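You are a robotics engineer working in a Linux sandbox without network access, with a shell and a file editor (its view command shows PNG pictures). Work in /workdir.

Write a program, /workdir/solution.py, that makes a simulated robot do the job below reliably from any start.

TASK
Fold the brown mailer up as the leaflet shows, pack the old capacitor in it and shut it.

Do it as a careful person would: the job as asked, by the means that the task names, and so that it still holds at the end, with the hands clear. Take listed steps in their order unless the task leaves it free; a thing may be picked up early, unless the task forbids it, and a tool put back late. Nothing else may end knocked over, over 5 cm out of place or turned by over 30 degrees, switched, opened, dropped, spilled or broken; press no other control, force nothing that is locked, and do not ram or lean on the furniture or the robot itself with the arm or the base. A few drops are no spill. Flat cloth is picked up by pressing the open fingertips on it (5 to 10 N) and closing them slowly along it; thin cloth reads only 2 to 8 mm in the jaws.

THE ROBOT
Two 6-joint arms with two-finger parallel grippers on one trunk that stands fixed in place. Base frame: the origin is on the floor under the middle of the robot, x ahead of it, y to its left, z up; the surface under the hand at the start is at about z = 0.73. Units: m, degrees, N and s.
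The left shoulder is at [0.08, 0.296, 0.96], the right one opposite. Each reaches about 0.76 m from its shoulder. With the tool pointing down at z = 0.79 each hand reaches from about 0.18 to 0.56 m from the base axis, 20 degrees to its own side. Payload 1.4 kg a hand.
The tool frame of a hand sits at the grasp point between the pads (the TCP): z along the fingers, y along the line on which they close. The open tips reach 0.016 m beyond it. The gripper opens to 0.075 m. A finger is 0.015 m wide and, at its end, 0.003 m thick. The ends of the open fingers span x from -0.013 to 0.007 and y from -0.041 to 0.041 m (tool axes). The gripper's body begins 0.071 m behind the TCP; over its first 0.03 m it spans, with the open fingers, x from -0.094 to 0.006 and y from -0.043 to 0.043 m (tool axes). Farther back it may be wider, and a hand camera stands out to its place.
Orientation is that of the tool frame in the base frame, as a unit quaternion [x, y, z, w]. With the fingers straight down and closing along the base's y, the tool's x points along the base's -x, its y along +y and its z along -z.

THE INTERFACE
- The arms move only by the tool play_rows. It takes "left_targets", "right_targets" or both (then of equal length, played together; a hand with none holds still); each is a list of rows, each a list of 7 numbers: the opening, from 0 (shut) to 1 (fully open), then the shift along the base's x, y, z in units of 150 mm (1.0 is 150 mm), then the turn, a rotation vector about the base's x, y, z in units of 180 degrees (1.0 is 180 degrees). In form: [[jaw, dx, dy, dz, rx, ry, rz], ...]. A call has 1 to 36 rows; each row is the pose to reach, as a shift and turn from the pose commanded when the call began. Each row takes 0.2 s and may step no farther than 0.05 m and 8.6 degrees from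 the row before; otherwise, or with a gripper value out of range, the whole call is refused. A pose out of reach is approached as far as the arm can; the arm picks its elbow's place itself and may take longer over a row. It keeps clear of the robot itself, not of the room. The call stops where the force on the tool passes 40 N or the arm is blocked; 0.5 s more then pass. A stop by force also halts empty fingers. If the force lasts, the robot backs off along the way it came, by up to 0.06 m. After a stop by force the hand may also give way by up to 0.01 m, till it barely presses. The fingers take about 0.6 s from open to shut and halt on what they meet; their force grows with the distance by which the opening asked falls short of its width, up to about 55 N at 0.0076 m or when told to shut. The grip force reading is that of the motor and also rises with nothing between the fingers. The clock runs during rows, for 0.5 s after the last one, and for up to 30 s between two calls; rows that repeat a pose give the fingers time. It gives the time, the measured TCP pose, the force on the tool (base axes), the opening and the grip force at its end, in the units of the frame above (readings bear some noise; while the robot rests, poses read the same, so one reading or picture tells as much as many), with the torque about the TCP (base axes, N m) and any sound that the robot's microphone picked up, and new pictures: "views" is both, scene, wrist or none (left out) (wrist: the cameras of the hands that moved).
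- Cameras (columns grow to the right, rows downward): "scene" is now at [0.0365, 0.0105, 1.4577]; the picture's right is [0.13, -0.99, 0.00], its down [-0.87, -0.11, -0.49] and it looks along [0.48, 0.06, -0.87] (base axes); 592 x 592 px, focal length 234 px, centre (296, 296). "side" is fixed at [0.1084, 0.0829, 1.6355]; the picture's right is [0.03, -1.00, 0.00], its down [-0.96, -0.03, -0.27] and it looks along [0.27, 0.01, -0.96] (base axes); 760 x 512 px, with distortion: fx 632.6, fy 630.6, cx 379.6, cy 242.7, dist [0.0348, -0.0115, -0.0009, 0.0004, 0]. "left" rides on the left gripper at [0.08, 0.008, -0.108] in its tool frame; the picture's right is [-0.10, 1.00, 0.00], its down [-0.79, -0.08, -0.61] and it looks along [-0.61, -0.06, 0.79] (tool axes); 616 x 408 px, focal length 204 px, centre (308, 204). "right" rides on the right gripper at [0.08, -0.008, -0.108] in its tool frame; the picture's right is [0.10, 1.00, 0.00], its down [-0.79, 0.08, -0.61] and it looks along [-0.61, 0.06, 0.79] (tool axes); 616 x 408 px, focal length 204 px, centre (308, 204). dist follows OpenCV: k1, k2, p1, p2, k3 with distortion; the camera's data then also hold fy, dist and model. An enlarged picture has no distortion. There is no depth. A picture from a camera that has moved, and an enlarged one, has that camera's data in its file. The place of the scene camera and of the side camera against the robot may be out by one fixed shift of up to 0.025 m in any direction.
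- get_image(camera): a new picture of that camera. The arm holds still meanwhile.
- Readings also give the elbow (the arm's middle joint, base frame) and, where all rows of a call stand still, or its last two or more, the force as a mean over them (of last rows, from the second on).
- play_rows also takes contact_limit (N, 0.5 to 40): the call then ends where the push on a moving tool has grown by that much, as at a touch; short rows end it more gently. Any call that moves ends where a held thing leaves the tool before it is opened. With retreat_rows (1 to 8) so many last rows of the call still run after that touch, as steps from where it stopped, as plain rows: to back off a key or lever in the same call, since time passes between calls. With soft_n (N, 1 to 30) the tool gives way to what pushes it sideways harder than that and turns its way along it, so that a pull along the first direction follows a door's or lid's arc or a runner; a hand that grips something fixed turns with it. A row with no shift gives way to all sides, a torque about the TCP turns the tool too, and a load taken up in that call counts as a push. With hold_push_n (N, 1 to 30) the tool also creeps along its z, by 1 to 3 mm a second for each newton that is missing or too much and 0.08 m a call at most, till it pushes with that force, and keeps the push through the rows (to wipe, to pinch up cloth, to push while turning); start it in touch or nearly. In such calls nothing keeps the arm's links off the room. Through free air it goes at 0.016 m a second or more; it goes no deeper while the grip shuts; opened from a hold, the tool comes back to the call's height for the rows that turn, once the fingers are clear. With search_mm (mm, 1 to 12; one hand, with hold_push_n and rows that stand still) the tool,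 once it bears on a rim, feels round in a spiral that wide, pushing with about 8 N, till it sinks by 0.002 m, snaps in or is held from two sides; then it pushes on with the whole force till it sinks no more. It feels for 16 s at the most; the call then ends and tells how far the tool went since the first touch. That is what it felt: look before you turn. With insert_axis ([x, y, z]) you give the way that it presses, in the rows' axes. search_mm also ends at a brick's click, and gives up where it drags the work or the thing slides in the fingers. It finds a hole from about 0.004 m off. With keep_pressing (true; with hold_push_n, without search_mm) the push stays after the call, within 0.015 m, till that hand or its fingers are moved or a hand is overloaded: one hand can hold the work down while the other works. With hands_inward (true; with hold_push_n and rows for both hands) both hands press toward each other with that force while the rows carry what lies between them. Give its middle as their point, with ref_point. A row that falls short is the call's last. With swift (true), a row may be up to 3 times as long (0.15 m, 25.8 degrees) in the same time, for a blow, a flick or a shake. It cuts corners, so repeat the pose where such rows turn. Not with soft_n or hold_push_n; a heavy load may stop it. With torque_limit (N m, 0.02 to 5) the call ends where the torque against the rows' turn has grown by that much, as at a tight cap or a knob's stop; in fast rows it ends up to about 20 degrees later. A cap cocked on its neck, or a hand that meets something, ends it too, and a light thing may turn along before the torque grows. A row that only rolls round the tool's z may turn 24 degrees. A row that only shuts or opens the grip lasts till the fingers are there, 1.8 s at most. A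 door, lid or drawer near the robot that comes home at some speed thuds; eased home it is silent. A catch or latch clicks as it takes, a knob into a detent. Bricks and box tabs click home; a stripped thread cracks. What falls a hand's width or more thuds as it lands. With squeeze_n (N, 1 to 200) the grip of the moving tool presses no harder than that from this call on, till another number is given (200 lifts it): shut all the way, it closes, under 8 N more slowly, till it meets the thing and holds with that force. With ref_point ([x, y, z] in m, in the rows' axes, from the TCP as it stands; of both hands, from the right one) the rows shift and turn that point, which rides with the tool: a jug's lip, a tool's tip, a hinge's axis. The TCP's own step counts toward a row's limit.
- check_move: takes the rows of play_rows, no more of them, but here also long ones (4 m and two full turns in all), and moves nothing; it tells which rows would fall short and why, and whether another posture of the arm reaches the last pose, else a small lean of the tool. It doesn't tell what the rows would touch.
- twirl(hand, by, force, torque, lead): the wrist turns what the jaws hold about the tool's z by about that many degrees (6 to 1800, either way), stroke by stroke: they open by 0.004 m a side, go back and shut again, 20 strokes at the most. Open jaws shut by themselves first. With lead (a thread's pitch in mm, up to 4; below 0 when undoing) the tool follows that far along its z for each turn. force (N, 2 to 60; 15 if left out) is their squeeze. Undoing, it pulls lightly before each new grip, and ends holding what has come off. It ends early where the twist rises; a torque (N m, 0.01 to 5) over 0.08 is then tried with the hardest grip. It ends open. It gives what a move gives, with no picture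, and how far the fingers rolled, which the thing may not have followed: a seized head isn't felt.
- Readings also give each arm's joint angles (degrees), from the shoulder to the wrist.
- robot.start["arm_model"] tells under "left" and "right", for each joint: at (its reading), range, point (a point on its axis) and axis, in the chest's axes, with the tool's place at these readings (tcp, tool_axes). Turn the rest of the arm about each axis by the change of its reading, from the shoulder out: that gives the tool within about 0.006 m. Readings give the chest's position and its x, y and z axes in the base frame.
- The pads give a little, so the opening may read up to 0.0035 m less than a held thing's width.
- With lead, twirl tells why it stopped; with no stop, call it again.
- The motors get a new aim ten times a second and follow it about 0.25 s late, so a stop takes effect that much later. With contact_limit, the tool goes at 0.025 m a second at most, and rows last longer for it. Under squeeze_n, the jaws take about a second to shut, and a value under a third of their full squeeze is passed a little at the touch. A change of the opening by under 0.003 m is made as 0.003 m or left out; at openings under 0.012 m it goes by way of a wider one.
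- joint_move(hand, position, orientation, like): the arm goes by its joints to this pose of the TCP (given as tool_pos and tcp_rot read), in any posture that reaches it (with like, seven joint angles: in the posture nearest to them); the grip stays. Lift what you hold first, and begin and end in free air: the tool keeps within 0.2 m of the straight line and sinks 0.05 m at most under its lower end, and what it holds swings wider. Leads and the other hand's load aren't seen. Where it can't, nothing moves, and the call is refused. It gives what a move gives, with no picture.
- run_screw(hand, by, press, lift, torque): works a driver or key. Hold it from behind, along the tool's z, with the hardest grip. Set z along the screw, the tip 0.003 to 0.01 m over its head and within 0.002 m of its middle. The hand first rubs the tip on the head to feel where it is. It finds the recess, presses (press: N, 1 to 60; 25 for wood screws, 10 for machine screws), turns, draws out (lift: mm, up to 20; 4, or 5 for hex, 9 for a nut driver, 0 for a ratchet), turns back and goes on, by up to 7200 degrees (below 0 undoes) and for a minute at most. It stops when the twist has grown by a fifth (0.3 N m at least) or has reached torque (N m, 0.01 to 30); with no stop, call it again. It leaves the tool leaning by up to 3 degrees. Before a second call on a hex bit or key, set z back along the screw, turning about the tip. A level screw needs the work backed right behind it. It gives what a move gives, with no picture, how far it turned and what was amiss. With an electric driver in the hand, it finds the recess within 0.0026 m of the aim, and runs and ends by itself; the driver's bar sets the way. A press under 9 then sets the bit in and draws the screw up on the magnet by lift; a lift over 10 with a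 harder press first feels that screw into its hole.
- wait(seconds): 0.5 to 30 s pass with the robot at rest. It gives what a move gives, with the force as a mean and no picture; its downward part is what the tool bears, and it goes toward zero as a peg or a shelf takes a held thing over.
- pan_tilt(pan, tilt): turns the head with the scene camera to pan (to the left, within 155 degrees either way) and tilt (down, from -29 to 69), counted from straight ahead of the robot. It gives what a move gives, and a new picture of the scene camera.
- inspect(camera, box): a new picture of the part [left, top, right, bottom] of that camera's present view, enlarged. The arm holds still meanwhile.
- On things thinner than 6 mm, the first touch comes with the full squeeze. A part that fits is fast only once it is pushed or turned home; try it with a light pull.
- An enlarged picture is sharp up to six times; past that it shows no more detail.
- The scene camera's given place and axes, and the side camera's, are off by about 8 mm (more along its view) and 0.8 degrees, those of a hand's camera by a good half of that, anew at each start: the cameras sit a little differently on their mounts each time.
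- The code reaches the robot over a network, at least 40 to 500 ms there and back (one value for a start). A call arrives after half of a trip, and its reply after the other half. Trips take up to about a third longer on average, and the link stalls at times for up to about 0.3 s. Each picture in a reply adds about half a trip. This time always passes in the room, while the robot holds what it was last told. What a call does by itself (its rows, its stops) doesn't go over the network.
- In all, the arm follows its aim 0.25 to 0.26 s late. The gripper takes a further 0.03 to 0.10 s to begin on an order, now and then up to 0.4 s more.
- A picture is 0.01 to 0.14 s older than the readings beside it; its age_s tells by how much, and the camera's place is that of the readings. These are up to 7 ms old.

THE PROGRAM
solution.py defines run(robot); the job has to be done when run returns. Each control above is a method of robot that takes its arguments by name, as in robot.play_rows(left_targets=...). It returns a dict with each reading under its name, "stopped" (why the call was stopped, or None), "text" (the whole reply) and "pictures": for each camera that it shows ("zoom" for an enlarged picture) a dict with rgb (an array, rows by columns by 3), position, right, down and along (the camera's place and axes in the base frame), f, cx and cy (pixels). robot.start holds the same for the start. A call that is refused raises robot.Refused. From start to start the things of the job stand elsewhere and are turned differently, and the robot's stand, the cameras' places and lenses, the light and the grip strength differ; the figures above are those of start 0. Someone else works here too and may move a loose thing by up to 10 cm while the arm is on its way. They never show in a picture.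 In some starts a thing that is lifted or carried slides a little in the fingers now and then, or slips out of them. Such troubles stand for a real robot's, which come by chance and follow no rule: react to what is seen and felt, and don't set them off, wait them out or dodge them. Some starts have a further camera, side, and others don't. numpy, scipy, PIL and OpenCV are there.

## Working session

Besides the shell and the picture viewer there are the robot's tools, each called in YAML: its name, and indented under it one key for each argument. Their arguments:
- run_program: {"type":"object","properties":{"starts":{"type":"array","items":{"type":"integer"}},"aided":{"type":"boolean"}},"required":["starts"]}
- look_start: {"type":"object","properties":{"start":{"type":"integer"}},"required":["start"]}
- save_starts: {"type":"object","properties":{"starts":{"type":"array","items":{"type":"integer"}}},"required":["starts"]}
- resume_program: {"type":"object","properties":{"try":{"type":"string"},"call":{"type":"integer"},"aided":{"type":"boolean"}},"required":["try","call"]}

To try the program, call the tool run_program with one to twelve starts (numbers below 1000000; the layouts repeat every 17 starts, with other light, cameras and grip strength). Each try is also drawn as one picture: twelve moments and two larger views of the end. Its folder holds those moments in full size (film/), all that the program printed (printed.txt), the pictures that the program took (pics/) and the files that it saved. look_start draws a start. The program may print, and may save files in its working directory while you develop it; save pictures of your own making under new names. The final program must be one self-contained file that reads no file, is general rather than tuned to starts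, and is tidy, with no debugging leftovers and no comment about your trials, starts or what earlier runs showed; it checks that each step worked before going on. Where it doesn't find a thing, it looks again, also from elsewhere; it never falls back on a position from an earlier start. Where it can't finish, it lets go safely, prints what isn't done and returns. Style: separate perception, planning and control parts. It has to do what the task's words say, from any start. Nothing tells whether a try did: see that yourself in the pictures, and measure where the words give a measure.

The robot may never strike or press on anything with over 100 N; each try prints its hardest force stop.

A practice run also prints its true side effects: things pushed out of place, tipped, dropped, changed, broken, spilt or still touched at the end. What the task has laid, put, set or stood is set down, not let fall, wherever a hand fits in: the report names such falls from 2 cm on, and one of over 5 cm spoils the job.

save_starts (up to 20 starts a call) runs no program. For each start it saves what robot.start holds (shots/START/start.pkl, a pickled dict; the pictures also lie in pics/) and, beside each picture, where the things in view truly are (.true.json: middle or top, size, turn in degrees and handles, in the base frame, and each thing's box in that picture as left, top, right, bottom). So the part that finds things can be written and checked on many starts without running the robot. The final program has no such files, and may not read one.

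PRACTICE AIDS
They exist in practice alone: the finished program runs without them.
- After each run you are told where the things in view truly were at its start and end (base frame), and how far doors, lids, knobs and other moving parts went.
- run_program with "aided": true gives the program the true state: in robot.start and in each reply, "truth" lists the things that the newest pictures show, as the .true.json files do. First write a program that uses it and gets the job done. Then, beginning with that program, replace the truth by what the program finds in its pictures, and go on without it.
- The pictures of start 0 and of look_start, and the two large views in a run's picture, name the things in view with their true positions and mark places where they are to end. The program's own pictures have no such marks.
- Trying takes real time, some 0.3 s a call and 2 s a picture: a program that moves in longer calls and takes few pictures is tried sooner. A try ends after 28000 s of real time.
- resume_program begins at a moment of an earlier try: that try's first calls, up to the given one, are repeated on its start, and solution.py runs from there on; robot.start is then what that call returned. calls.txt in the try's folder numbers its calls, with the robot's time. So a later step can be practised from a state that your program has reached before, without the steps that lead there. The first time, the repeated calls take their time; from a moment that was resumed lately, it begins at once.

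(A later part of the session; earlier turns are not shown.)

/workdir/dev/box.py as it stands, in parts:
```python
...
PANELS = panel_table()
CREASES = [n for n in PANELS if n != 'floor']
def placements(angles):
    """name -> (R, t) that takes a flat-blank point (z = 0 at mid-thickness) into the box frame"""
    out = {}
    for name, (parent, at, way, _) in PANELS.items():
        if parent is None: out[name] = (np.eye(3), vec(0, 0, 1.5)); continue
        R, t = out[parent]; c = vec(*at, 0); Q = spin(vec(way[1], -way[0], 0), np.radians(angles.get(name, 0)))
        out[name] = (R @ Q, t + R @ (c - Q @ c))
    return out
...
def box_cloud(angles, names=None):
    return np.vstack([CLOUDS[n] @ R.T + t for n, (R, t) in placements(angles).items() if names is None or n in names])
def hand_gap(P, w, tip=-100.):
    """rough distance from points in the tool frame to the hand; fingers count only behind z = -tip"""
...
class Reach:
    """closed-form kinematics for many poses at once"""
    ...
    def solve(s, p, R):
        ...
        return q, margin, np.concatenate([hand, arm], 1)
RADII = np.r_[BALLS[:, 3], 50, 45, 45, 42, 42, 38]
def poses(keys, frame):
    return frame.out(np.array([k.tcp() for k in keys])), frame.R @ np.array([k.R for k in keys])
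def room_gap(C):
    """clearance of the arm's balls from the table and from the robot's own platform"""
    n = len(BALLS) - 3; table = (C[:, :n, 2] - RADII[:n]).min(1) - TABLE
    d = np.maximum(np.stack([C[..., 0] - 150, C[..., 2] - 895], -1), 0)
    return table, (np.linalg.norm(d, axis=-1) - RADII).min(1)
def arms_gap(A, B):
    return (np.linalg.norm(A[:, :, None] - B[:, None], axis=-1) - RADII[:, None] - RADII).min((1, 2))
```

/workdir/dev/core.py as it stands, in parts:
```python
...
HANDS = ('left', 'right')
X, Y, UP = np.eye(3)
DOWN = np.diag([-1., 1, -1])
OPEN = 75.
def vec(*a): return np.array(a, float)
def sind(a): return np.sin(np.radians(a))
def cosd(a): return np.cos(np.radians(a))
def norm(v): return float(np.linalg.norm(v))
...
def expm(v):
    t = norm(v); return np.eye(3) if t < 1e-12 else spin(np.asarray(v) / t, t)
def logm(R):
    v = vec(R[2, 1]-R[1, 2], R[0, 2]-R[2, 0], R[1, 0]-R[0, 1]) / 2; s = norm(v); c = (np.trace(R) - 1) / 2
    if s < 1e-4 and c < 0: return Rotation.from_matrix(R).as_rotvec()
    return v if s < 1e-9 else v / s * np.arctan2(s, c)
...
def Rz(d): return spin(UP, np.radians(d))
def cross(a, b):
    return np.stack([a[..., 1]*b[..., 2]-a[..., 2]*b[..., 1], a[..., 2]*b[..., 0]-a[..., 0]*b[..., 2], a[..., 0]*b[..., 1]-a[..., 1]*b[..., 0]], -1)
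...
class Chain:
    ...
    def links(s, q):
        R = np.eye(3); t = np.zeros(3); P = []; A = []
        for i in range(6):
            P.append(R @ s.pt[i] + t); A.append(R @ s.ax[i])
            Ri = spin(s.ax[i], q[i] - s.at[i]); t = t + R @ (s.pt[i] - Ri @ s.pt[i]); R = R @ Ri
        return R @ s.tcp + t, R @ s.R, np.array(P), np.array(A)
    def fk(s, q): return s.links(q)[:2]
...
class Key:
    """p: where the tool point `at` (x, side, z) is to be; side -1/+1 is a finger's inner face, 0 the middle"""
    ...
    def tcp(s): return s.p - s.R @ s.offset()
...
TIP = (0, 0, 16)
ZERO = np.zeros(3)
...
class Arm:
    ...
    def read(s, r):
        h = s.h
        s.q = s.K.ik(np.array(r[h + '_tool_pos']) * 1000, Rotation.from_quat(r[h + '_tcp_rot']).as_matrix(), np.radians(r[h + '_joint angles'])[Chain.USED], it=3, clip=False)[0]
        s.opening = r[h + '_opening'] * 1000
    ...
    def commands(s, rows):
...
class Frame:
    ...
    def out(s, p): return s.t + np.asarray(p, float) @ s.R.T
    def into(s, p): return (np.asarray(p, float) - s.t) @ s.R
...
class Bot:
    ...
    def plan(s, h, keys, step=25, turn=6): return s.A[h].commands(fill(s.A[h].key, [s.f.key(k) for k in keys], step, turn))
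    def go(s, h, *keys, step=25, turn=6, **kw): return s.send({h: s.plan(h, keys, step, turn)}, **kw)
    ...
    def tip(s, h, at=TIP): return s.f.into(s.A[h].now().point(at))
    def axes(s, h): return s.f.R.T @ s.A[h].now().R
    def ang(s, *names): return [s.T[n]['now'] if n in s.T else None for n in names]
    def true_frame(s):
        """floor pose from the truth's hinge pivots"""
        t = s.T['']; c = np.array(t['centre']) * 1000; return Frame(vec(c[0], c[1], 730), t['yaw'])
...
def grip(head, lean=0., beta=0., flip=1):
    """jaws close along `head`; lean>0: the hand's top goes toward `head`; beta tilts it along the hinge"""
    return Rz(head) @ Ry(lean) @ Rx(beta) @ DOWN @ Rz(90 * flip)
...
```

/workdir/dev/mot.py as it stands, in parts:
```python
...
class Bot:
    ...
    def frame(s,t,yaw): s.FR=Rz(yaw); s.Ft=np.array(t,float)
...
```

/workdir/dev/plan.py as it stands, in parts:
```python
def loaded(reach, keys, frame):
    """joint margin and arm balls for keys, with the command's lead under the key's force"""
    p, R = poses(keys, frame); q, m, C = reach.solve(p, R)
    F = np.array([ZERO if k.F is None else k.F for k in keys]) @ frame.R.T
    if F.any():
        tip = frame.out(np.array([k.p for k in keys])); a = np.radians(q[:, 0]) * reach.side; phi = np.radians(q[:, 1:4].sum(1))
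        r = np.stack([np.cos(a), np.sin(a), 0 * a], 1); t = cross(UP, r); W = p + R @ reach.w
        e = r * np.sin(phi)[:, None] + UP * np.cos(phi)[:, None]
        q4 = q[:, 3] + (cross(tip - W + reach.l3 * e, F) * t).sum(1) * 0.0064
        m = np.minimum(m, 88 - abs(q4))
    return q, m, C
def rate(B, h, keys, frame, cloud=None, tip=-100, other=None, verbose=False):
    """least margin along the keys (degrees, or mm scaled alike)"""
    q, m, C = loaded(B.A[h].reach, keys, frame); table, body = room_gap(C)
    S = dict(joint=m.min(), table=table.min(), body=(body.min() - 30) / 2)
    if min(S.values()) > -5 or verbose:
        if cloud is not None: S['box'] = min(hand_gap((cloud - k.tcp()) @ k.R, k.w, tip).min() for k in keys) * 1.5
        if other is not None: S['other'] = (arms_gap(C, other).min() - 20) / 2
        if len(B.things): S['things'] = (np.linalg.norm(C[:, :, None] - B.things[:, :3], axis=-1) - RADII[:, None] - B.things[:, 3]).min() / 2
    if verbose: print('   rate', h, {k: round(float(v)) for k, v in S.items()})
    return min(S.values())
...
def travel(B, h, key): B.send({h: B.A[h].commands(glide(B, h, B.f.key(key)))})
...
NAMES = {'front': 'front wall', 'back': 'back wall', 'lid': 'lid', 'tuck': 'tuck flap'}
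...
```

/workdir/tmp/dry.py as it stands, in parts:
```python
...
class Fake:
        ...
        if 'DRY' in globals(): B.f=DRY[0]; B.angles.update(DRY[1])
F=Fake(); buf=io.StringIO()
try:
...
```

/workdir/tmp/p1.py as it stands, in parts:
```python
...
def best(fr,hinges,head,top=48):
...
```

run_program:
  starts: [12]
  aided: true

```text
start 12: the program crashed; ended at 111 s after 48 calls; force stops 0; side effects: return box lid is still touched; picture: runs/032_start12/film.png
truly, at the start (base frame, m): brown mailer middle [0.408, -0.046, 0.731], turned -96.0 degrees; old capacitor middle [0.505, -0.298, 0.746], turned -76.0 degrees; brown mailer inside top [0.412, -0.046, 0.733], turned -96.0 degrees; brown mailer left front ear middle [0.343, 0.076, 0.731], turned to -0.0 degrees (shut 90.0, open 0.0); brown mailer left outer wall middle [0.421, 0.073, 0.731], turned to -0.0 degrees (shut 90.0, open 0.0); brown mailer front wall middle [0.329, -0.037, 0.731], turned to 0.0 degrees (shut 90.0, open 0.0); brown mailer left wall top middle [0.424, 0.101, 0.731], turned to 0.0 degrees (shut 90.0, open 0.0); brown mailer left inner wall middle [0.427, 0.129, 0.731], turned to 0.0 degrees (shut 90.0, open 0.0); brown mailer left back ear middle [0.498, 0.059, 0.731], turned to 0.0 degrees (shut 90.0, open 0.0); brown mailer right inner wall middle [0.389, -0.221, 0.731], turned to 0.0 degrees (shut 90.0, open 0.0); brown mailer right front ear middle [0.318, -0.15, 0.731], turned to -0.0 degrees (shut 90.0, open 0.0); brown mailer right wall top middle [0.392, -0.193, 0.731], turned to 0.0 degrees (shut 90.0, open 0.0); brown mailer back wall middle [0.487, -0.054, 0.731], turned to -0.0 degrees (shut 90.0, open 0.0); brown mailer right outer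 wall middle [0.395, -0.164, 0.731], turned to -0.0 degrees (shut 90.0, open 0.0); brown mailer right back ear middle [0.473, -0.167, 0.731], turned to 0.0 degrees (shut 90.0, open 0.0); brown mailer left lid wing middle [0.577, 0.037, 0.731], turned to 0.0 degrees (shut 90.0, open 0.0)
truly, at the end (base frame, m): brown mailer middle [0.423, 0.032, 0.732], turned -130.0 degrees; old capacitor middle [0.505, -0.298, 0.746], turned -76.0 degrees; brown mailer inside top [0.426, 0.03, 0.733], turned -130.0 degrees; brown mailer tuck flap middle [0.602, -0.115, 0.732], turned to 0.5 degrees (shut 90.0, open 0.0); brown mailer lid middle [0.544, -0.068, 0.731], turned to 0.0 degrees (shut 90.0, open 0.0); brown mailer right lid wing middle [0.481, -0.146, 0.732], turned to 0.1 degrees (shut 90.0, open 0.0); brown mailer left lid wing middle [0.609, 0.009, 0.732], turned to 0.1 degrees (shut 90.0, open 0.0); brown mailer back wall middle [0.485, -0.018, 0.732], turned to 0.2 degrees (shut 90.0, open 0.0); brown mailer right back ear middle [0.411, -0.105, 0.732], turned to 0.0 degrees (shut 90.0, open 0.0); brown mailer left back ear middle [0.556, 0.07, 0.732], turned to 0.1 degrees (shut 90.0, open 0.0); brown mailer right outer wall middle [0.347, -0.059, 0.732], turned to 0.0 degrees (shut 90.0, open 0.0); brown mailer left outer wall middle [0.499, 0.124, 0.732], turned to 0.0 degrees (shut 90.0, open 0.0); brown mailer right wall top middle [0.329, -0.081, 0.732], turned to 0.0 degrees (shut 90.0, open 0.0); brown mailer left wall top middle [0.517, 0.146, 0.732], turned to 0.0 degrees (shut 90.0, open 0.0); brown mailer right inner wall middle [0.311, -0.103, 0.732], turned to 0.0 degrees (shut 90.0, open 0.0); brown mailer front wall middle [0.377, 0.071, 0.756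], turned to 74.8 degrees (shut 90.0, open 0.0)
truly, parts that move: brown mailer left front ear turns from 90 (shut) to 0 (open) degrees: -0 at the start, -13.6 to 0.8 on the way, 0.8 at the end; brown mailer left outer wall turns from 90 (shut) to 0 (open) degrees: -0 at the start, -0 to 0.2 on the way, 0 at the end; brown mailer front wall turns from 90 (shut) to 0 (open) degrees: 0 at the start, 0 to 141.3 on the way, 74.8 at the end; brown mailer left wall top turns from 90 (shut) to 0 (open) degrees: 0 at the start, 0 to 0 on the way, 0 at the end; brown mailer left inner wall turns from 90 (shut) to 0 (open) degrees: 0 at the start, 0 to 0 on the way, 0 at the end; brown mailer left back ear turns from 90 (shut) to 0 (open) degrees: 0 at the start, 0 to 0.1 on the way, 0.1 at the end; brown mailer right inner wall turns from 90 (shut) to 0 (open) degrees: 0 at the start, 0 to 0 on the way, 0 at the end; brown mailer right front ear turns from 90 (shut) to 0 (open) degrees: -0 at the start, -13.6 to 0.8 on the way, 0.8 at the end
stroke ['front'] 0->70 right [ 45. -54.   0.] 40 -1 score 9
  shut: w 61.0 gf 13.7 lean -2.6 d 14.8 z 3.2 [0.1]
  l18 24: w 59.5 gf 14.4 lean 18.6 d 9.4 z 2.4 [23.8]
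  top 63: w 49.9 gf 4.4 lean 50.7 d 2.3 z 12.7 [53.4]
rest | fw=26 | box [-0.  0.  1.] -96.0 t0
stroke ['front'] 26->130 right [ 45. -54.   0.] 40 -1 score 9
  shut: w 60.8 gf 8.0 lean 0.1 d 18.2 z 2.8 [25.5]
  l18 52: w 56.4 gf 11.2 lean 18.8 d 11.9 z 2.5 [48.6]
  top 95: w 44.2 gf 5.6 lean 52.4 d 2.1 z 13.7 [78.8]
  to 130 w 22.5: w 32.9 gf 18.3 lean 55.7 d -0.6 z 24.9 [86.7]
rest | fw=58 | box [-0.  0.  2.] -96.0 t0
stroke ['front'] 58->162 right [ 45. -54.   0.] 20 -1 score 11
  81 w 57.6: w 57.5 gf 0.2 lean 10.5 d 33.6 z 1.2 [70.2]
  110 w 40.5: w 39.6 gf 0.0 lean 23.5 d 32.3 z 4.3 [101.4]
  140 w 27.9: w 26.7 gf 0.1 lean 36.5 d 32.0 z 10.5 [125.3]
  to 162 w 16.3: w 14.9 gf 8.1 lean 38.6 d 25.2 z 13.0 [141.3]
rest | fw=75 | box [-0.  0.  1.] -96.0 t0
carry left [-45. -54.   0.] 0 1 score 12
carried | fw=75 | box [ 1. -0.  2.] -130.0 t0
stroke ['tuck'] 0->75 right [  0.  209.8   0. ] -40 1 score 9
  shut: w 72.8 gf 13.9 lean -1.6 d 26.6 z 5.5 [0.2]
  NOTE ['stopped in row 7 (right hand): the arm was blocked (hand on something outside); the commanded pose is now the measured one']
Traceback (most recent call last):
  File "solution.py", line 433, in run
    h,k=stroke(B,TUCK,t); sense(B); B.show('rest')
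        ~~~~~~^^^^^^^^^^
  File "solution.py", line 400, in stroke
    k.play(B, h, **kw); n = len(flap.creases); reached = th1 if k.th0 >= 10 else min(th1, k.carried(k.top))
    ~~~~~~^^^^^^^^^^^^
  File "solution.py", line 375, in play
    B.go(h, *[held(l) for l in (l0 / 2, 0, 3, 6, 10, 14, 18)]); s.say(B, h, f'l18 {s.carried(18):.0f}')
    ~~~~^^^^^^^^^^^^^^^^^^^^^^^^^^^^^^^^^^^^^^^^^^^^^^^^^^^^^^
  File "solution.py", line 164, in go
    def go(s, h, *keys, step=25, turn=6, **kw): return s.send({h: s.plan(h, keys, step, turn)}, **kw)
                                                       ~~~~~~^^^^^^^^^^^^^^^^^^^^^^^^^^^^^^^^^^^^^^^^
  File "solution.py", line 160, in send
    raise Failed(r['stopped'])
<run_path>.Failed: stopped in row 7 (right hand): the arm was blocked (hand on something outside); the commanded pose is now the measured one
```

```bash
cd /workdir
cat > tmp/lead.py <<'E'
import sys
src=open('tmp/dry.py').read().replace("F=Fake()","""
_send=Bot.send
def send(s,C,**kw):
    for h,v in C.items():
        K=s.A[h].K; L=np.array([np.degrees(qc+s.A[h].off-q) for qc,q,_,_ in v]); D=[norm(K.fk(qc+s.A[h].off)[0]-K.fk(q)[0]) for qc,q,_,_ in v]
        if max(D)>20: print('rate',h,len(v),L[-1].round(1),round(D[-1]),'q',np.degrees(v[-1][1]).round())
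    return _send(s,C,**kw)
Bot.send=send
F=Fake()""")
exec(src)
E
python3 tmp/lead.py | head -40; grep -h "blocked" runs/*/printed.txt | sort | uniq -c
```

```text
stroke ['front'] 0->70 right [ 45. -54.   0.] 40 -1 score 9
rate right 16 [ 0.3  8.9  6.  22.1  5.9  4.6] 189 q [ 29.  28. 140. -15.  60. -48.]
rate right 5 [-0.3  8.9  4.9 22.5  6.2  4.3] 181 q [ 29.  28. 139. -15.  60. -49.]
rate right 7 [-0.3  8.8  4.   6.2 14.5  0.6] 118 q [ 23.  36. 118.  18.  47. -52.]
rate right 8 [ -0.3   8.6   1.9 -19.   18.9  -5. ] 127 q [ 17.  62.  77.  68.  35. -63.]
rate right 15 [ 0.3  7.5  5.4  8.9 13.9  2.6] 128 q [ 24.  33. 123.  12.  49. -50.]
rate right 12 [ 0.3 -0.8 -0.5  0.5  0.5  0.5] 7 q [ 28.  12. 133.  10.  58. -48.]
stroke ['front'] 29->130 right [ 45. -54.   0.] 40 -1 score 9
rate right 16 [-0.3  9.   6.  19.9  7.5  4.1] 179 q [ 28.  28. 136. -10.  58. -49.]
rate right 5 [-0.3  9.   4.9 20.1  7.7  3.7] 171 q [ 27.  29. 135.  -9.  58. -49.]
rate right 7 [-0.3  8.9  4.   5.5 14.8  0.2] 118 q [ 22.  37. 116.  19.  47. -52.]
rate right 8 [ -0.3   8.7   1.8 -20.3  19.   -5.7] 131 q [ 16.  65.  73.  70.  36. -64.]
rate right 7 [ -0.3   8.7   1.7 -21.9  20.1  -6.6] 137 q [ 16.  68.  69.  72.  36. -64.]
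rate right 11 [ 0.3  7.6  5.4  8.8 14.   2.6] 128 q [ 23.  34. 122.  13.  49. -51.]
rate right 12 [ 0.3 -0.8 -0.5  0.4  0.5  0.5] 7 q [ 28.  13. 132.  10.  58. -49.]
stroke ['front'] 73->162 right [ 45. -54.   0.] 20 -1 score 10
rate right 17 [ 0.3  9.5  6.  10.2 -1.8  3. ] 142 q [ 34.  34. 117.  16.  75. -48.]
rate right 4 [-0.3  9.6  4.3  2.6  2.4 -0.4] 103 q [ 30.  41. 104.  31.  68. -51.]
rate right 4 [-0.3  9.5  3.4 -8.2  7.3 -2.8] 89 q [ 26.  51.  85.  51.  61. -56.]
rate right 4 [ -0.3   9.5   2.5 -19.1  10.3  -5.1] 114 q [ 23.  66.  61.  74.  56. -61.]
rate right 5 [ -0.3   9.5   2.4 -20.1  11.2  -5.5] 118 q [ 23.  68.  59.  75.  56. -61.]
rate right 11 [0.3 8.1 5.5 2.8 2.6 1.2] 102 q [ 31.  39. 105.  31.  68. -50.]
rate right 12 [ 0.3 -0.8 -0.6  0.4  0.5  0.5] 8 q [ 34.  23. 112.  32.  75. -48.]
carry left [-45. -54.   0.] 0 1 score 12
stroke ['tuck'] 0->75 right [  0.  209.8   0. ] -40 1 score 9
rate right 16 [ 0.3 13.5  7.5 14.2 13.  -5.6] 234 q [ 14.  59.  76.  12.  66. -28.]
rate right 5 [ 0.3 11.   7.6 14.6 13.5 -4.3] 214 q [ 14.  59.  77.  11.  66. -27.]
rate right 7 [ 0.3 11.1  8.2 24.3  3.4 -1.5] 253 q [ 21.  51.  94.  -8.  84. -34.]
rate right 8 [ 0.3 13.5  8.  32.5 -7.4  4.2] 302 q [ 31.  52. 108. -38. 109. -48.]
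rate right 15 [-0.3 13.7  7.  23.4  4.6 -1.6] 261 q [ 19.  52.  91.  -4.  80. -33.]
rate right 12 [-0.3 -1.4 -0.6  0.5 -0.5  0.5] 16 q [ 15.  49.  76.  21.  68. -28.]
stroke ['tuck'] 34->105 right [  0.  209.8   0. ] -40 1 score 9
rate right 17 [ 0.3 13.5  7.6 15.9 12.4 -4.1] 239 q [ 15.  57.  80.   8.  69. -28.]
rate right 5 [ 0.3 11.   7.7 16.4 11.9 -3.7] 219 q [ 16.  56.  81.   8.  69. -28.]
rate right 7 [ 0.3 11.1  8.2 24.8  2.6 -1. ] 254 q [ 22.  50.  96.  -9.  84. -33.]
rate right 5 [ 0.3 13.5  8.1 30.5 -5.6  3.2] 297 q [ 29.  50. 106. -27. 101. -40.]
rate right 7 [-0.3 13.6  6.9 21.9  6.2 -2.2] 253 q [ 18.  52.  89.  -1.  78. -31.]
rate right 12 [-0.3 -1.4 -0.6  0.5 -0.5  0.5] 16 q [ 15.  48.  77.  20.  69. -28.]
stroke [('top', 1), ('inner', 1)] 0->75 left [148.   0.   0.] -10 1 score 11
rate left 14 [ 0.3  7.9  3.9 -3.1 -4.5  1.7] 89 q [58. 60. 67. 44. 96. 18.]
      1   NOTE ['stopped in row 7 (right hand): the arm was blocked (hand on something outside); the commanded pose is now the measured one']
      1 <run_path>.Failed: stopped in row 7 (right hand): the arm was blocked (hand on something outside); the commanded pose is now the measured one
      1 STOP stopped in row 21 (right hand): the arm was blocked (arm near the robot's body); the commanded pose is now the measured one
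      1 STOP stopped in row 22 (right hand): the arm was blocked (hand on the robot's body); the commanded pose is now the measured one
```

```bash
cd /workdir
cat > dev/crease.py <<'E'
def jaw_for(theta, lean, d, L):
    """opening at which the outer finger holds the flap at theta"""
    a = theta - lean
    if a <= 90: return L * cosd(a) + 1.5 * sind(a) + d * cosd(lean) - 3 * sind(lean)
    return (d * sind(theta) - 1) / sind(a)
def sprung(theta): return max(0., 2 / 3 * (theta - 20))
class Flap:
    def __init__(s, creases, spots, head, L, press, squeeze): s.creases = creases; s.spots = [vec(*p, 0) for p in spots]; s.head = head; s.n = Rz(head) @ X; s.L = L; s.P = press; s.C = squeeze
    def angle(s, B): return sum(B.angles[c] for c in s.creases)
FRONT = Flap(['front'], [(-45, -54), (45, -54)], 90, 51.2, 26, 12)
TUCK = Flap(['tuck'], [(-25, 209.8), (25, 209.8)], -90, 45.2, 24, 11)
INNER = {s: Flap([('top', s), ('inner', s)], [(s * 148, 0)], 90 + 90 * s, 53, 20, 9) for s in (1, -1)}
class Stroke:
    """one stroke of the jaws on a flap: the inner finger pins the blank, the outer one raises the flap"""
    TOP = 48
    def __init__(s, flap, e, beta, flip, th0, th1):
        s.flap = flap; s.e = e; s.beta = beta; s.flip = flip; s.th0 = th0; s.th1 = th1
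        R = s.R(0); s.at = (0 if beta == 0 else 6 if R[2, 0] < 0 else -7, np.sign(R[:, 1] @ flap.n), 16)
        s.d = min(OPEN - flap.L * cosd(th0) - 4.5, 54); s.p = e + s.d * flap.n + 3 * UP
        s.P = flap.P if th0 < 50 else 22
    def R(s, lean): return grip(s.flap.head, lean, s.beta, s.flip)
    def carried(s, lean): return lean + np.degrees(np.arcsin(min(1, sind(s.th0) + s.d * sind(lean) / s.flap.L)))
    def key(s, lean, theta=None, bite=0, w=None, up=0, F=1): return Key(s.p + up * UP, s.R(lean), w or min(OPEN, jaw_for(theta, lean, s.d, s.flap.L)), -F * s.P * UP, s.at, bite=bite)
    def outline(s): return [s.key(0, w=OPEN, up=80, F=0), s.key(-3, w=OPEN), s.key(s.TOP / 2, s.carried(s.TOP / 2)), s.key(s.TOP, s.carried(s.TOP))]
    def say(s, B, h, t):
        y = B.axes(h)[:, 1] * s.at[1]; p = B.tip(h, s.at)
        print(f'  {t}: w {B.A[h].opening:.1f} gf {B.last[h + "_grasp_force"]} lean {-np.degrees(np.arcsin(y[2])):.1f} d {(p - s.e - B.f.into(B.true_frame().t)) @ s.flap.n:.1f}/{s.d:.0f} z {p[2]:.1f}', B.ang(*[NAMES[c] for c in s.flap.creases]))
    def play(s, B, h):
        first = s.th0 < 10; l0 = -3 if first else 0; f = s.flap; high = f.L * sind(s.th0) + 20
        travel(B, h, s.key(l0, w=OPEN, up=80, F=0))
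        B.go(h, *[s.key(l0, w=OPEN, up=u, F=0) for u in (high, 6, 2, -2)], s.key(l0, w=OPEN, F=.1), s.key(l0, w=OPEN), step=10)
        if s.th0 < 50:
            def held(l):
                k = s.key(l, s.carried(max(l, 0)), 14)
                if first: k.bite = k.w - f.L + 3
                return k
            B.go(h, *[held(l0)] * 5, squeeze_n=f.C); s.say(B, h, 'shut')
            B.go(h, *[held(l) for l in (l0 / 2, 0, 3, 6, 10, 14, 18)])
            t = s.carried(s.TOP); B.go(h, *[held(l) for l in np.linspace(22, s.TOP, 8)], squeeze_n=f.C - 5); s.say(B, h, f'top {t:.0f}')
        else:
            t = max(s.th0 + 25, 115)
            B.go(h, *[s.key(l, s.th0 + (t - s.th0) * l / s.TOP) for l in np.linspace(0, s.TOP, 12)], squeeze_n=30); s.say(B, h, f'top {t:.0f} w {B.A[h].key.w:.1f}')
        if not first:
            B.go(h, s.key(s.TOP, s.th1), s.key(s.TOP, s.th1), step=2, squeeze_n=30); s.say(B, h, f'to {s.th1} w {B.A[h].key.w:.1f}'); t = s.th1
        back = [held(l) for l in np.linspace(s.TOP, s.TOP * .45, 7)] if first else [s.key(s.TOP * .4, w=OPEN)]
        B.go(h, *back, s.key(s.TOP * .3, w=OPEN), step=3, turn=4)
        B.go(h, s.key(0, w=OPEN, F=0), s.key(0, w=OPEN, up=80, F=0))
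        for c in f.creases: B.angles[c] = sprung(t / len(f.creases))
def best_stroke(B, flap, th1, frame=None, hands=HANDS, angles=None):
    angles = angles or B.angles; th0 = sum(angles[c] for c in flap.creases); out = []
    up = [n for n, (R, t) in placements(angles).items() if R[2, 2] < .99 and n not in flap.creases and PANELS[n][0] not in flap.creases]
    cloud = box_cloud(angles, up) if up else None
    for h in hands:
        for e in flap.spots:
            for beta in range(-40, 41, 10):
                for flip in (1, -1):
                    k = Stroke(flap, e, beta, flip, th0, th1)
                    out.append((min(rate(B, h, k.outline(), frame or B.f, cloud), 12) - abs(beta) / 15, h, k))
    return max(out, key=lambda o: o[0])
def stroke(B, flap, th1):
    sc, h, k = best_stroke(B, flap, th1); print('stroke', flap.creases, f'{k.th0:.0f}->{th1}', h, k.e, k.beta, k.flip, f'score {sc:.0f}')
    k.play(B, h); return h
def pinch_key(flap, e, beta, flip, z, w, lean=0): return Key(e + z * UP, grip(flap.head, lean, beta, flip), w, ZERO, TIP, ZERO)
def between(a, b, turn, t):
    """frames from a to b; the yaw changes by turn"""
    return Frame(a.t + (b.t - a.t) * t, a.yaw + turn * t)
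def carry_keys(key, a, b, turn):
    n = int(max(abs(turn) / 5, norm(b.t - a.t) / 20)) + 1
    return [between(a, b, turn, t).key(key) for t in np.arange(n + 1) / n]
def wrap(a): return (a + 180) % 360 - 180
def carry(B, goal, flap=FRONT):
    turn = wrap(goal.yaw - B.f.yaw); out = []; cloud = B.f.out(box_cloud(B.angles, [n for n in PANELS if n not in flap.creases]))
    for h in HANDS:
        for e in flap.spots:
            for beta in range(-40, 41, 10):
                for flip in (1, -1):
                    ends = [B.f.key(pinch_key(flap, e, beta, flip, z, 40)) for z in (100, 20)]
                    keys = ends + carry_keys(pinch_key(flap, e, beta, flip, 20, 3), B.f, goal, turn)[::3] + [goal.key(pinch_key(flap, e, beta, flip, z, 40)) for z in (20, 100)]
                    out.append((min(rate(B, h, keys, Frame()), rate(B, h, ends, Frame(), cloud), 12) - abs(beta) / 15, h, e, beta, flip))
    sc, h, e, beta, flip = max(out, key=lambda o: o[0]); print('carry', h, e, beta, flip, f'score {sc:.0f}')
    K = lambda z, w: pinch_key(flap, e, beta, flip, z, w)
    travel(B, h, K(100, 40)); B.go(h, K(20, 40), step=15); B.go(h, K(20, 0), K(20, 0), squeeze_n=25)
    B.send({h: B.A[h].commands(carry_keys(K(21, 0), B.f, goal, turn))}); B.f = goal
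    B.go(h, K(20, 30), K(20, 30), K(100, 30)); return h
E
python3 - <<'E'
s=open('/workdir/dev/plan.py').read()
a=s.index("def loaded"); b=s.index("def rate")
s=s[:a]+'''def loaded(reach, keys, frame):
    """joint margin and arm balls for keys, with the command's lead under the key's force"""
    p, R = poses(keys, frame); q, m, C = reach.solve(p, R)
    F = np.array([ZERO if k.F is None else k.F for k in keys]) @ frame.R.T
    if F.any():
        J = reach.jacobian(q, p, R, frame.out(np.array([k.p for k in keys]))); lead = (J * F[:, None]).sum(2) / 1000 * (1 / Arm.KP + Arm.FLEX)
        qc = q + np.degrees(lead); m = np.minimum(m, np.minimum(qc - reach.lim[:, 0], reach.lim[:, 1] - qc).min(1) + 1)
        m = np.min([m, (215 - np.linalg.norm((J * lead[..., None]).sum(1), axis=1)) / 4, (25 - np.degrees(abs(lead)).max(1)) * 2], 0)
    return q, m, C
'''+s[b:]
open('/workdir/dev/plan.py','w').write(s)
s=open('/workdir/dev/box.py').read()
s=s.replace("RADII = np.r_",'''    def jacobian(s, q, p, R, tip):
        """the tip's speed for each joint"""
        a = np.radians(q[:, 0]) * s.side; q2 = np.radians(q[:, 1:2]); phi = np.radians(q[:, 1:4].sum(1))[:, None]
        r = np.stack([np.cos(a), np.sin(a), 0 * a], 1); t = cross(UP, r); W = p + R @ s.w; S = s.base + s.r0 * r
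        e = r * np.sin(phi) + UP * np.cos(phi); n = r * np.cos(phi) - UP * np.sin(phi)
        joints = [(s.base, s.side * UP), (S, t), (S + s.l1 * (r * np.sin(q2) + UP * np.cos(q2)), t), (W - s.l3 * e, t), (W, s.side * n), (W, s.side * R[:, :, 2])]
        return np.stack([cross(axis, tip - point) for point, axis in joints], 1)
RADII = np.r_''')
open('/workdir/dev/box.py','w').write(s)
E
cat > dev/push.py <<'E'
def aim(cam, lx, ly):
    """hand pointing down, its camera toward azimuth cam, its top leaning by (lx, ly) degrees"""
    return expm(np.radians([-ly, lx, 0])) @ Rz(cam + 180) @ DOWN
def finger_points():
    """edges of the two shut fingers, from the middle of the tip"""
    u = np.arange(0, 60, 1.5); thick = 3 + np.maximum(0.13 * u, 3.5 + 0.43 * (u - 27))
    return np.vstack([np.c_[x + 0 * u, side * thick, -u] for x in (6, -7 - 0.8 * u) for side in (1, -1)])
FINGERS = finger_points()
OUTLINES = {n: np.array(v[3], 'f4') for n, v in PANELS.items()}
def inside(name, P):
    A = OUTLINES[name]; D = np.roll(A, -1, 0) - A; px, py = P[:, :1], P[:, 1:2]
    crossing = (A[:, 1] > py) != (A[:, 1] + D[:, 1] > py)
    return (crossing & (px < A[:, 0] + (py - A[:, 1]) * D[:, 0] / np.where(D[:, 1] == 0, 1, D[:, 1]))).sum(1) % 2 == 1
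def touch(angles, name, spot, R, force=0., gap=0.):
    """key at which the shut fingers touch the outside of a panel, their tip over a spot of the flat blank"""
    Q, t = placements(angles)[name]; P = FINGERS @ (Q.T @ R).T + vec(*spot, 0)
    depth = P[inside(name, P), 2].max() + 1.5 + gap
    return Key(t + Q @ vec(*spot, -depth), R, 0., force * Q[:, 2], TIP, ZERO)
def blend(knots, t):
    """aim() between knots (t, cam, lx, ly)"""
    K = np.array(knots, float); return aim(*[np.interp(t, K[:, 0], K[:, i]) for i in (1, 2, 3)])
def lifted(key, by, along=None):
    """the key without force, drawn back along the fingers or another way"""
    return Key(key.p + by * (-key.R[:, 2] if along is None else along), key.R, key.w, ZERO, key.at, ZERO)
def press_key(spot, R, force):
    """shut fingers pressing on a level spot"""
    return Key(vec(*spot) - UP * (FINGERS @ R.T)[:, 2].min(), R, 0., -force * UP, TIP, ZERO)
E
cat > tmp/opt.py <<'E'
import pickle,sys,time,numpy as np
for f in ('core','box','plan','crease','push'): exec(open(f'/workdir/dev/{f}.py').read())
st=pickle.load(open('/workdir/shots/12/start.pkl','rb'))
class Rb: start=st
B=Bot(Rb); B.things=np.zeros((0,4))
for a in B.A.values(): a.reach=Reach(a.K)
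FLAT={c:0. for c in CREASES}
def margins(h, keys, clouds, frame, other=None, tip=14):
    q,m,C=loaded(B.A[h].reach,keys,frame); table,body=room_gap(C)
    S=dict(joint=m.min(),table=table.min(),body=(body.min()-30)/2,box=min(hand_gap((c-k.tcp())@k.R,k.w,tip).min() for k,c in zip(keys,clouds))*1.5)
    if other is not None: n=min(len(C),len(other)) if len(other)>1 else len(C); S['other']=(arms_gap(C[:n],other[:n]).min()-20)/2
    return S,C
def soft(S): return -3*np.log(sum(np.exp(-np.clip(v,-200,200)/3) for v in S.values()))
def search(f, x0, sig, n=600, seed=0, starts=1):
    rng=np.random.default_rng(seed); best=None
    for _ in range(starts):
        x=np.array(x0,float)+(0 if best is None else rng.normal(size=len(x0))*sig*1.5); v=f(x)[0]; s=1.
        for i in range(n):
            y=x+rng.normal(size=len(x))*sig*s*(rng.random(len(x))<.5); w=f(y)[0]
            if w>v: x,v=y,w; s=min(1.5,s*1.3)
            else: s=max(.05,s*.97)
        if best is None or v>best[0]: best=(v,x)
    x=best[1].round(); v,S=f(x); return v,x.astype(int).tolist(),{k:round(float(u)) for k,u in S.items()}
if __name__=='__main__':
    for h in HANDS:
        a=B.A[h]; k=Key(vec(400,50,800),aim(170,20,-10),0,ZERO,TIP); q=a.reach.solve(k.tcp()[None],k.R[None])[0]
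        p,R,P,A=a.K.links(np.radians(q[0])); print(abs(cross(A,k.p-P)-a.reach.jacobian(q,k.tcp()[None],k.R[None],k.p[None])[0]).max(1))
E
python3 tmp/opt.py
```

```text
[ 0.     0.003  0.037 22.724  9.254 16.726]
[ 0.     0.012  0.053 23.488  5.889 16.804]
```

```bash
cd /workdir && cat > tmp/t8.py <<'E'
__name__='x'
exec(open('/workdir/tmp/opt.py').read())
for h in HANDS:
    a=B.A[h]; k=Key(vec(400,50,800),aim(170,20,-10),0,ZERO,TIP); q=a.reach.solve(k.tcp()[None],k.R[None])[0]
    p,R,P,A=a.K.links(np.radians(q[0])); print(q, p-k.tcp(), np.degrees(logm(R@k.R.T)), a.reach.w, a.reach.l3, a.reach.side)
    print(cross(A,k.p-P).round(), a.reach.jacobian(q,k.tcp()[None],k.R[None],k.p[None])[0].round())
E
python3 tmp/t8.py
```

```text
[[ 32.984  83.5    13.758 104.976  87.562  22.505]] [-19.061  12.393  -2.631] [ 0.005  0.002 -0.002] [ -44.049    0.009 -166.351] 73.95071724840413 -1.0
[[-250. -340.   -0.]
 [-134.   87. -401.]
 [-159.  103. -139.]
 [-183.  119.  112.]
 [  85.  148.  -23.]
 [   3.  -26.   -6.]] [[-250. -340.    0.]
 [-134.   87. -401.]
 [-159.  103. -139.]
 [-185.  120.  134.]
 [  91.  157.  -23.]
 [  -8.  -43.   -5.]]
[[35.258 83.063 13.767 94.163 70.406 43.354]] [-19.198 -13.564  -2.795] [-0.001  0.007  0.002] [ -43.941   -0.008 -166.22 ] 74.07232690528501 1.0
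[[-350.  340.    0.]
 [-131.  -92. -460.]
 [-157. -111. -198.]
 [-182. -128.   53.]
 [  75. -136.  -88.]
 [  21.   26.   -3.]] [[-350.  340.    0.]
 [-131.  -92. -460.]
 [-157. -111. -198.]
 [-184. -130.   76.]
 [  79. -142.  -88.]
 [   8.   43.    5.]]
```

```bash
cd /workdir && cat > tmp/o1.py <<'E'
__name__='x'
exec(open('/workdir/tmp/opt.py').read())
A0={**FLAT,'front':95,'tuck':28}
def state(t,lid=0): return {**A0,'back':t,'lid':lid}
ST=[(0,'tuck',243,2.5),(30,'tuck',238,2.5),(70,'tuck',235,2),(110,'tuck',235,2),(148,'tuck',235,2)]
UPN=[n for n in PANELS if n in('front','back','lid','tuck') or n[0] in('front ear','back ear','wing')]
CL=[box_cloud(state(t),UPN)[::2] for t,*_ in ST]+[box_cloud(state(162,-12),UPN)[::2]]
def make(frame,hp,hh):
    def f(x):
        x0=np.clip(x[0],-45,45); kn=[(0,*x[1:4]),(90,*x[4:7]),(150,*x[7:10])]
        keys=[touch(state(t),n,(x0,y),blend(kn,t),F) for t,n,y,F in ST]+[touch(state(162,-12),'back',(x0,98),blend(kn,162),8)]
        hold=press_key((np.clip(x[10],-75,75),np.clip(x[11],-15,45),3),aim(*x[12:15]),14)
        Sh,Ch=margins(hh,[hold]*2,[CL[0],CL[3]],frame)
        S,C=margins(hp,keys,CL,frame,tip=30); S['other']=(arms_gap(C[:4],Ch[:1]).min()-20)/2
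        S.update({'h'+k:v for k,v in Sh.items()})
        S['under']=(keys[0].p[2]+(FINGERS@keys[0].R.T)[:,2].min())*3+5
        S['off']=(100-abs(x0-np.clip(x[10],-75,75)))/3
        return soft(S),S
    return f
if sys.argv[1:]:
  for psi in map(int,sys.argv[1:]):
    for hp,hh in (('left','right'),('right','left')):
        frame=Frame([430,-50*sind(psi),730],psi-90); cam=270-psi
        out=Rz(90-psi)@vec(-20,0,0); s=Rz(90-psi)@vec(-20,15 if hh=='left' else -15,0)
        x0=[0,cam,out[0],out[1]+15,cam,out[0],out[1]+15,cam,out[0],out[1],0,10,cam,s[0],s[1]-15]
        t=time.time(); print(psi,hp,search(make(frame,hp,hh),x0,np.array([20,25,10,10,25,10,10,25,10,10,25,15,25,10,10.]),n=900),round(time.time()-t),flush=True)
E
export OMP_NUM_THREADS=1; python3 tmp/o1.py 0 -30 -60 -90 > tmp/l1 & python3 tmp/o1.py -120 -150 180 > tmp/l2; wait; cat tmp/l1 tmp/l2
```

```text
0 left (np.float64(-26.55855952102739), [-97, 260, -74, -13, 330, 22, -33, 310, -33, -14, 239, 115, 372, 31, 20], {'joint': -24, 'table': -23, 'body': 19, 'box': 0, 'other': 27, 'hjoint': 4, 'htable': 40, 'hbody': 72, 'hbox': 0, 'under': -23, 'off': -7}) 2
0 right (np.float64(-34.14727541765433), [147, 229, 56, -10, 369, 37, 1, 359, 13, -18, 115, -101, 314, 17, -42], {'joint': -29, 'table': -27, 'body': 34, 'box': 1, 'other': -6, 'hjoint': 21, 'htable': 20, 'hbody': 42, 'hbox': -8, 'under': -33, 'off': 23}) 2
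-30 left (np.float64(-71.68043890942133), [-12, 360, 0, 5, 332, 2, 12, 386, 33, 1, -17, 51, 339, 5, 12], {'joint': -72, 'table': 62, 'body': 45, 'box': 0, 'other': -28, 'hjoint': -16, 'htable': 79, 'hbody': 43, 'hbox': -2, 'under': -56, 'off': 32}) 2
-30 right (np.float64(-8.70463815162711), [92, 302, 64, 18, 426, 33, -64, 303, 11, 6, -47, 69, 341, 2, 5], {'joint': -3, 'table': 0, 'body': 18, 'box': 0, 'other': 1, 'hjoint': -6, 'htable': 85, 'hbody': 51, 'hbox': -5, 'under': 3, 'off': 3}) 3
-60 left (np.float64(-38.10922166448365), [76, 342, 53, -9, 378, 58, 9, 420, -32, 14, 124, -22, 390, -31, 41], {'joint': -34, 'table': -23, 'body': 1, 'box': -8, 'other': -28, 'hjoint': -20, 'htable': 19, 'hbody': 35, 'hbox': -22, 'under': -37, 'off': 23}) 2
-60 right (np.float64(-15.506191048758541), [29, 352, 20, 32, 300, 23, -28, 359, 2, 44, -80, 118, 345, 38, -44], {'joint': 7, 'table': 51, 'body': 56, 'box': 8, 'other': -1, 'hjoint': 13, 'htable': -6, 'hbody': 55, 'hbox': -15, 'under': 8, 'off': -1}) 2
-90 left (np.float64(-21.27446198512818), [50, 302, 67, 1, 406, 92, 15, 404, 11, 14, -10, -28, 264, -24, 28], {'joint': -8, 'table': -16, 'body': -18, 'box': 2, 'other': -2, 'hjoint': -5, 'htable': 24, 'hbody': 59, 'hbox': -14, 'under': -18, 'off': 15}) 2
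-90 right (np.float64(6.473151355253586), [-28, 326, 41, 41, 316, 41, 23, 311, 22, 46, -3, 15, 359, -5, -31], {'joint': 22, 'table': 18, 'body': 52, 'box': 14, 'other': 13, 'hjoint': 23, 'htable': 52, 'hbody': 77, 'hbox': 7, 'under': 16, 'off': 25}) 2
-120 left (np.float64(-8.22251194390591), [9, 191, 7, 22, 438, 52, 25, 432, 31, 35, -112, 63, 317, -4, 29], {'joint': -5, 'table': 29, 'body': -5, 'box': 9, 'other': -1, 'hjoint': 21, 'htable': 38, 'hbody': 85, 'hbox': 8, 'under': -2, 'off': 5}) 2
-120 right (np.float64(3.911228647005344), [-16, 278, -17, 37, 508, 27, 8, 459, -4, 49, 52, 120, 315, 34, 26], {'joint': 13, 'table': 10, 'body': 27, 'box': 17, 'other': 14, 'hjoint': 29, 'htable': 42, 'hbody': 14, 'hbox': 8, 'under': 7, 'off': 11}) 2
-150 left (np.float64(-14.058472191970942), [-39, 339, -3, 18, 463, 31, 6, 362, 22, 61, -77, 169, 360, -27, 19], {'joint': -6, 'table': 22, 'body': -10, 'box': 7, 'other': -1, 'hjoint': 27, 'htable': 30, 'hbody': 85, 'hbox': -1, 'under': -13, 'off': 21}) 2
-150 right (np.float64(-6.613933196391146), [-77, 343, -34, 26, 466, -9, 6, 548, 14, 58, 18, 73, 355, 34, 30], {'joint': 15, 'table': 1, 'body': 0, 'box': 7, 'other': 15, 'hjoint': 28, 'htable': 34, 'hbody': 16, 'hbox': 11, 'under': -6, 'off': 12}) 3
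180 left (np.float64(-34.57105713452315), [46, 138, 25, 52, 134, 7, 23, 145, 18, 62, -5, 70, 24, -12, 42], {'joint': 0, 'table': 14, 'body': -35, 'box': 17, 'other': 8, 'hjoint': 14, 'htable': 41, 'hbody': 15, 'hbox': 8, 'under': -4, 'off': 17}) 2
180 right (np.float64(-30.92601658476675), [-82, 177, -13, 9, 151, -81, 34, 233, 21, 35, 53, 171, 152, -8, 47], {'joint': 16, 'table': 26, 'body': -30, 'box': 0, 'other': 12, 'hjoint': 18, 'htable': 33, 'hbody': 15, 'hbox': 8, 'under': -28, 'off': 1}) 2
```

```bash
cd /workdir && cat tmp/t7.py; python3 - <<'E'
import json,glob
names=set()
for f in glob.glob('/workdir/shots/*/pics/*.true.json'):
    for t in json.load(open(f))['things']: names.add(t['name'])
print(names); print(sorted(glob.glob('/workdir/shots/*')))
print([t for t in json.load(open('/workdir/shots/12/pics/000_scene.true.json'))['things'] if 'capac' in t['name'] or 'inside' in t['name']])
E
```

```text
import sys,pickle,numpy as np,cv2; sys.path.insert(0,'tmp'); from mont import mont
for f in ('core',): exec(open(f'dev/{f}.py').read())
ims=[]
xs=np.arange(950,100,-3.); ys=np.arange(800,-650,-3.)
G=np.stack(np.meshgrid(xs,ys,indexing='ij'),-1); G=np.concatenate([G,np.full(G.shape[:2]+(1,),730.)],-1)
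for i in range(17):
    c=pickle.load(open(f'shots/{i}/start.pkl','rb'))['pictures']['scene']; uv=project(c,G).astype('f4')
    im=cv2.remap(c['rgb'][...,::-1].copy(),uv[...,0],uv[...,1],cv2.INTER_LINEAR)
    for y in (-300,0,300): cv2.drawMarker(im,(int((800-y)/3),int((950-400)/3)),(0,0,255),cv2.MARKER_CROSS,8)
    ims.append(im)
mont(ims,'tmp/a.png',4,0.9)
{'brown mailer tuck flap', 'brown mailer right inner wall', 'brown mailer inside', 'brown mailer right outer wall', 'brown mailer left wall top', 'brown mailer left lid wing', 'brown mailer right front ear', 'old capacitor', 'brown mailer right back ear', 'brown mailer left front ear', 'brown mailer left inner wall', 'brown mailer right lid wing', 'brown mailer front wall', 'brown mailer lid', 'brown mailer left outer wall', 'brown mailer', 'brown mailer right wall top', 'brown mailer back wall', 'brown mailer left back ear'}
['/workdir/shots/0', '/workdir/shots/1', '/workdir/shots/10', '/workdir/shots/11', '/workdir/shots/12', '/workdir/shots/13', '/workdir/shots/14', '/workdir/shots/15', '/workdir/shots/16', '/workdir/shots/2', '/workdir/shots/3', '/workdir/shots/4', '/workdir/shots/5', '/workdir/shots/6', '/workdir/shots/7', '/workdir/shots/8', '/workdir/shots/9']
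[{'name': 'old capacitor', 'centre': [0.505, -0.298, 0.746], 'size': [0.101, 0.052, 0.032], 'yaw': -76.0, 'tilt': 0, 'foot_top_z': [0.73, 0.762], 'box': [304, 260, 334, 284]}, {'name': 'brown mailer inside', 'top': [0.412, -0.046, 0.733], 'size': [0.142, 0.081], 'yaw': -96.0}]
```

```bash
cd /workdir && python3 tmp/t7.py && python3 -c "
from PIL import Image; print(Image.open('/workdir/tmp/a.png').size)"
```

```text
(1744, 1280)
```

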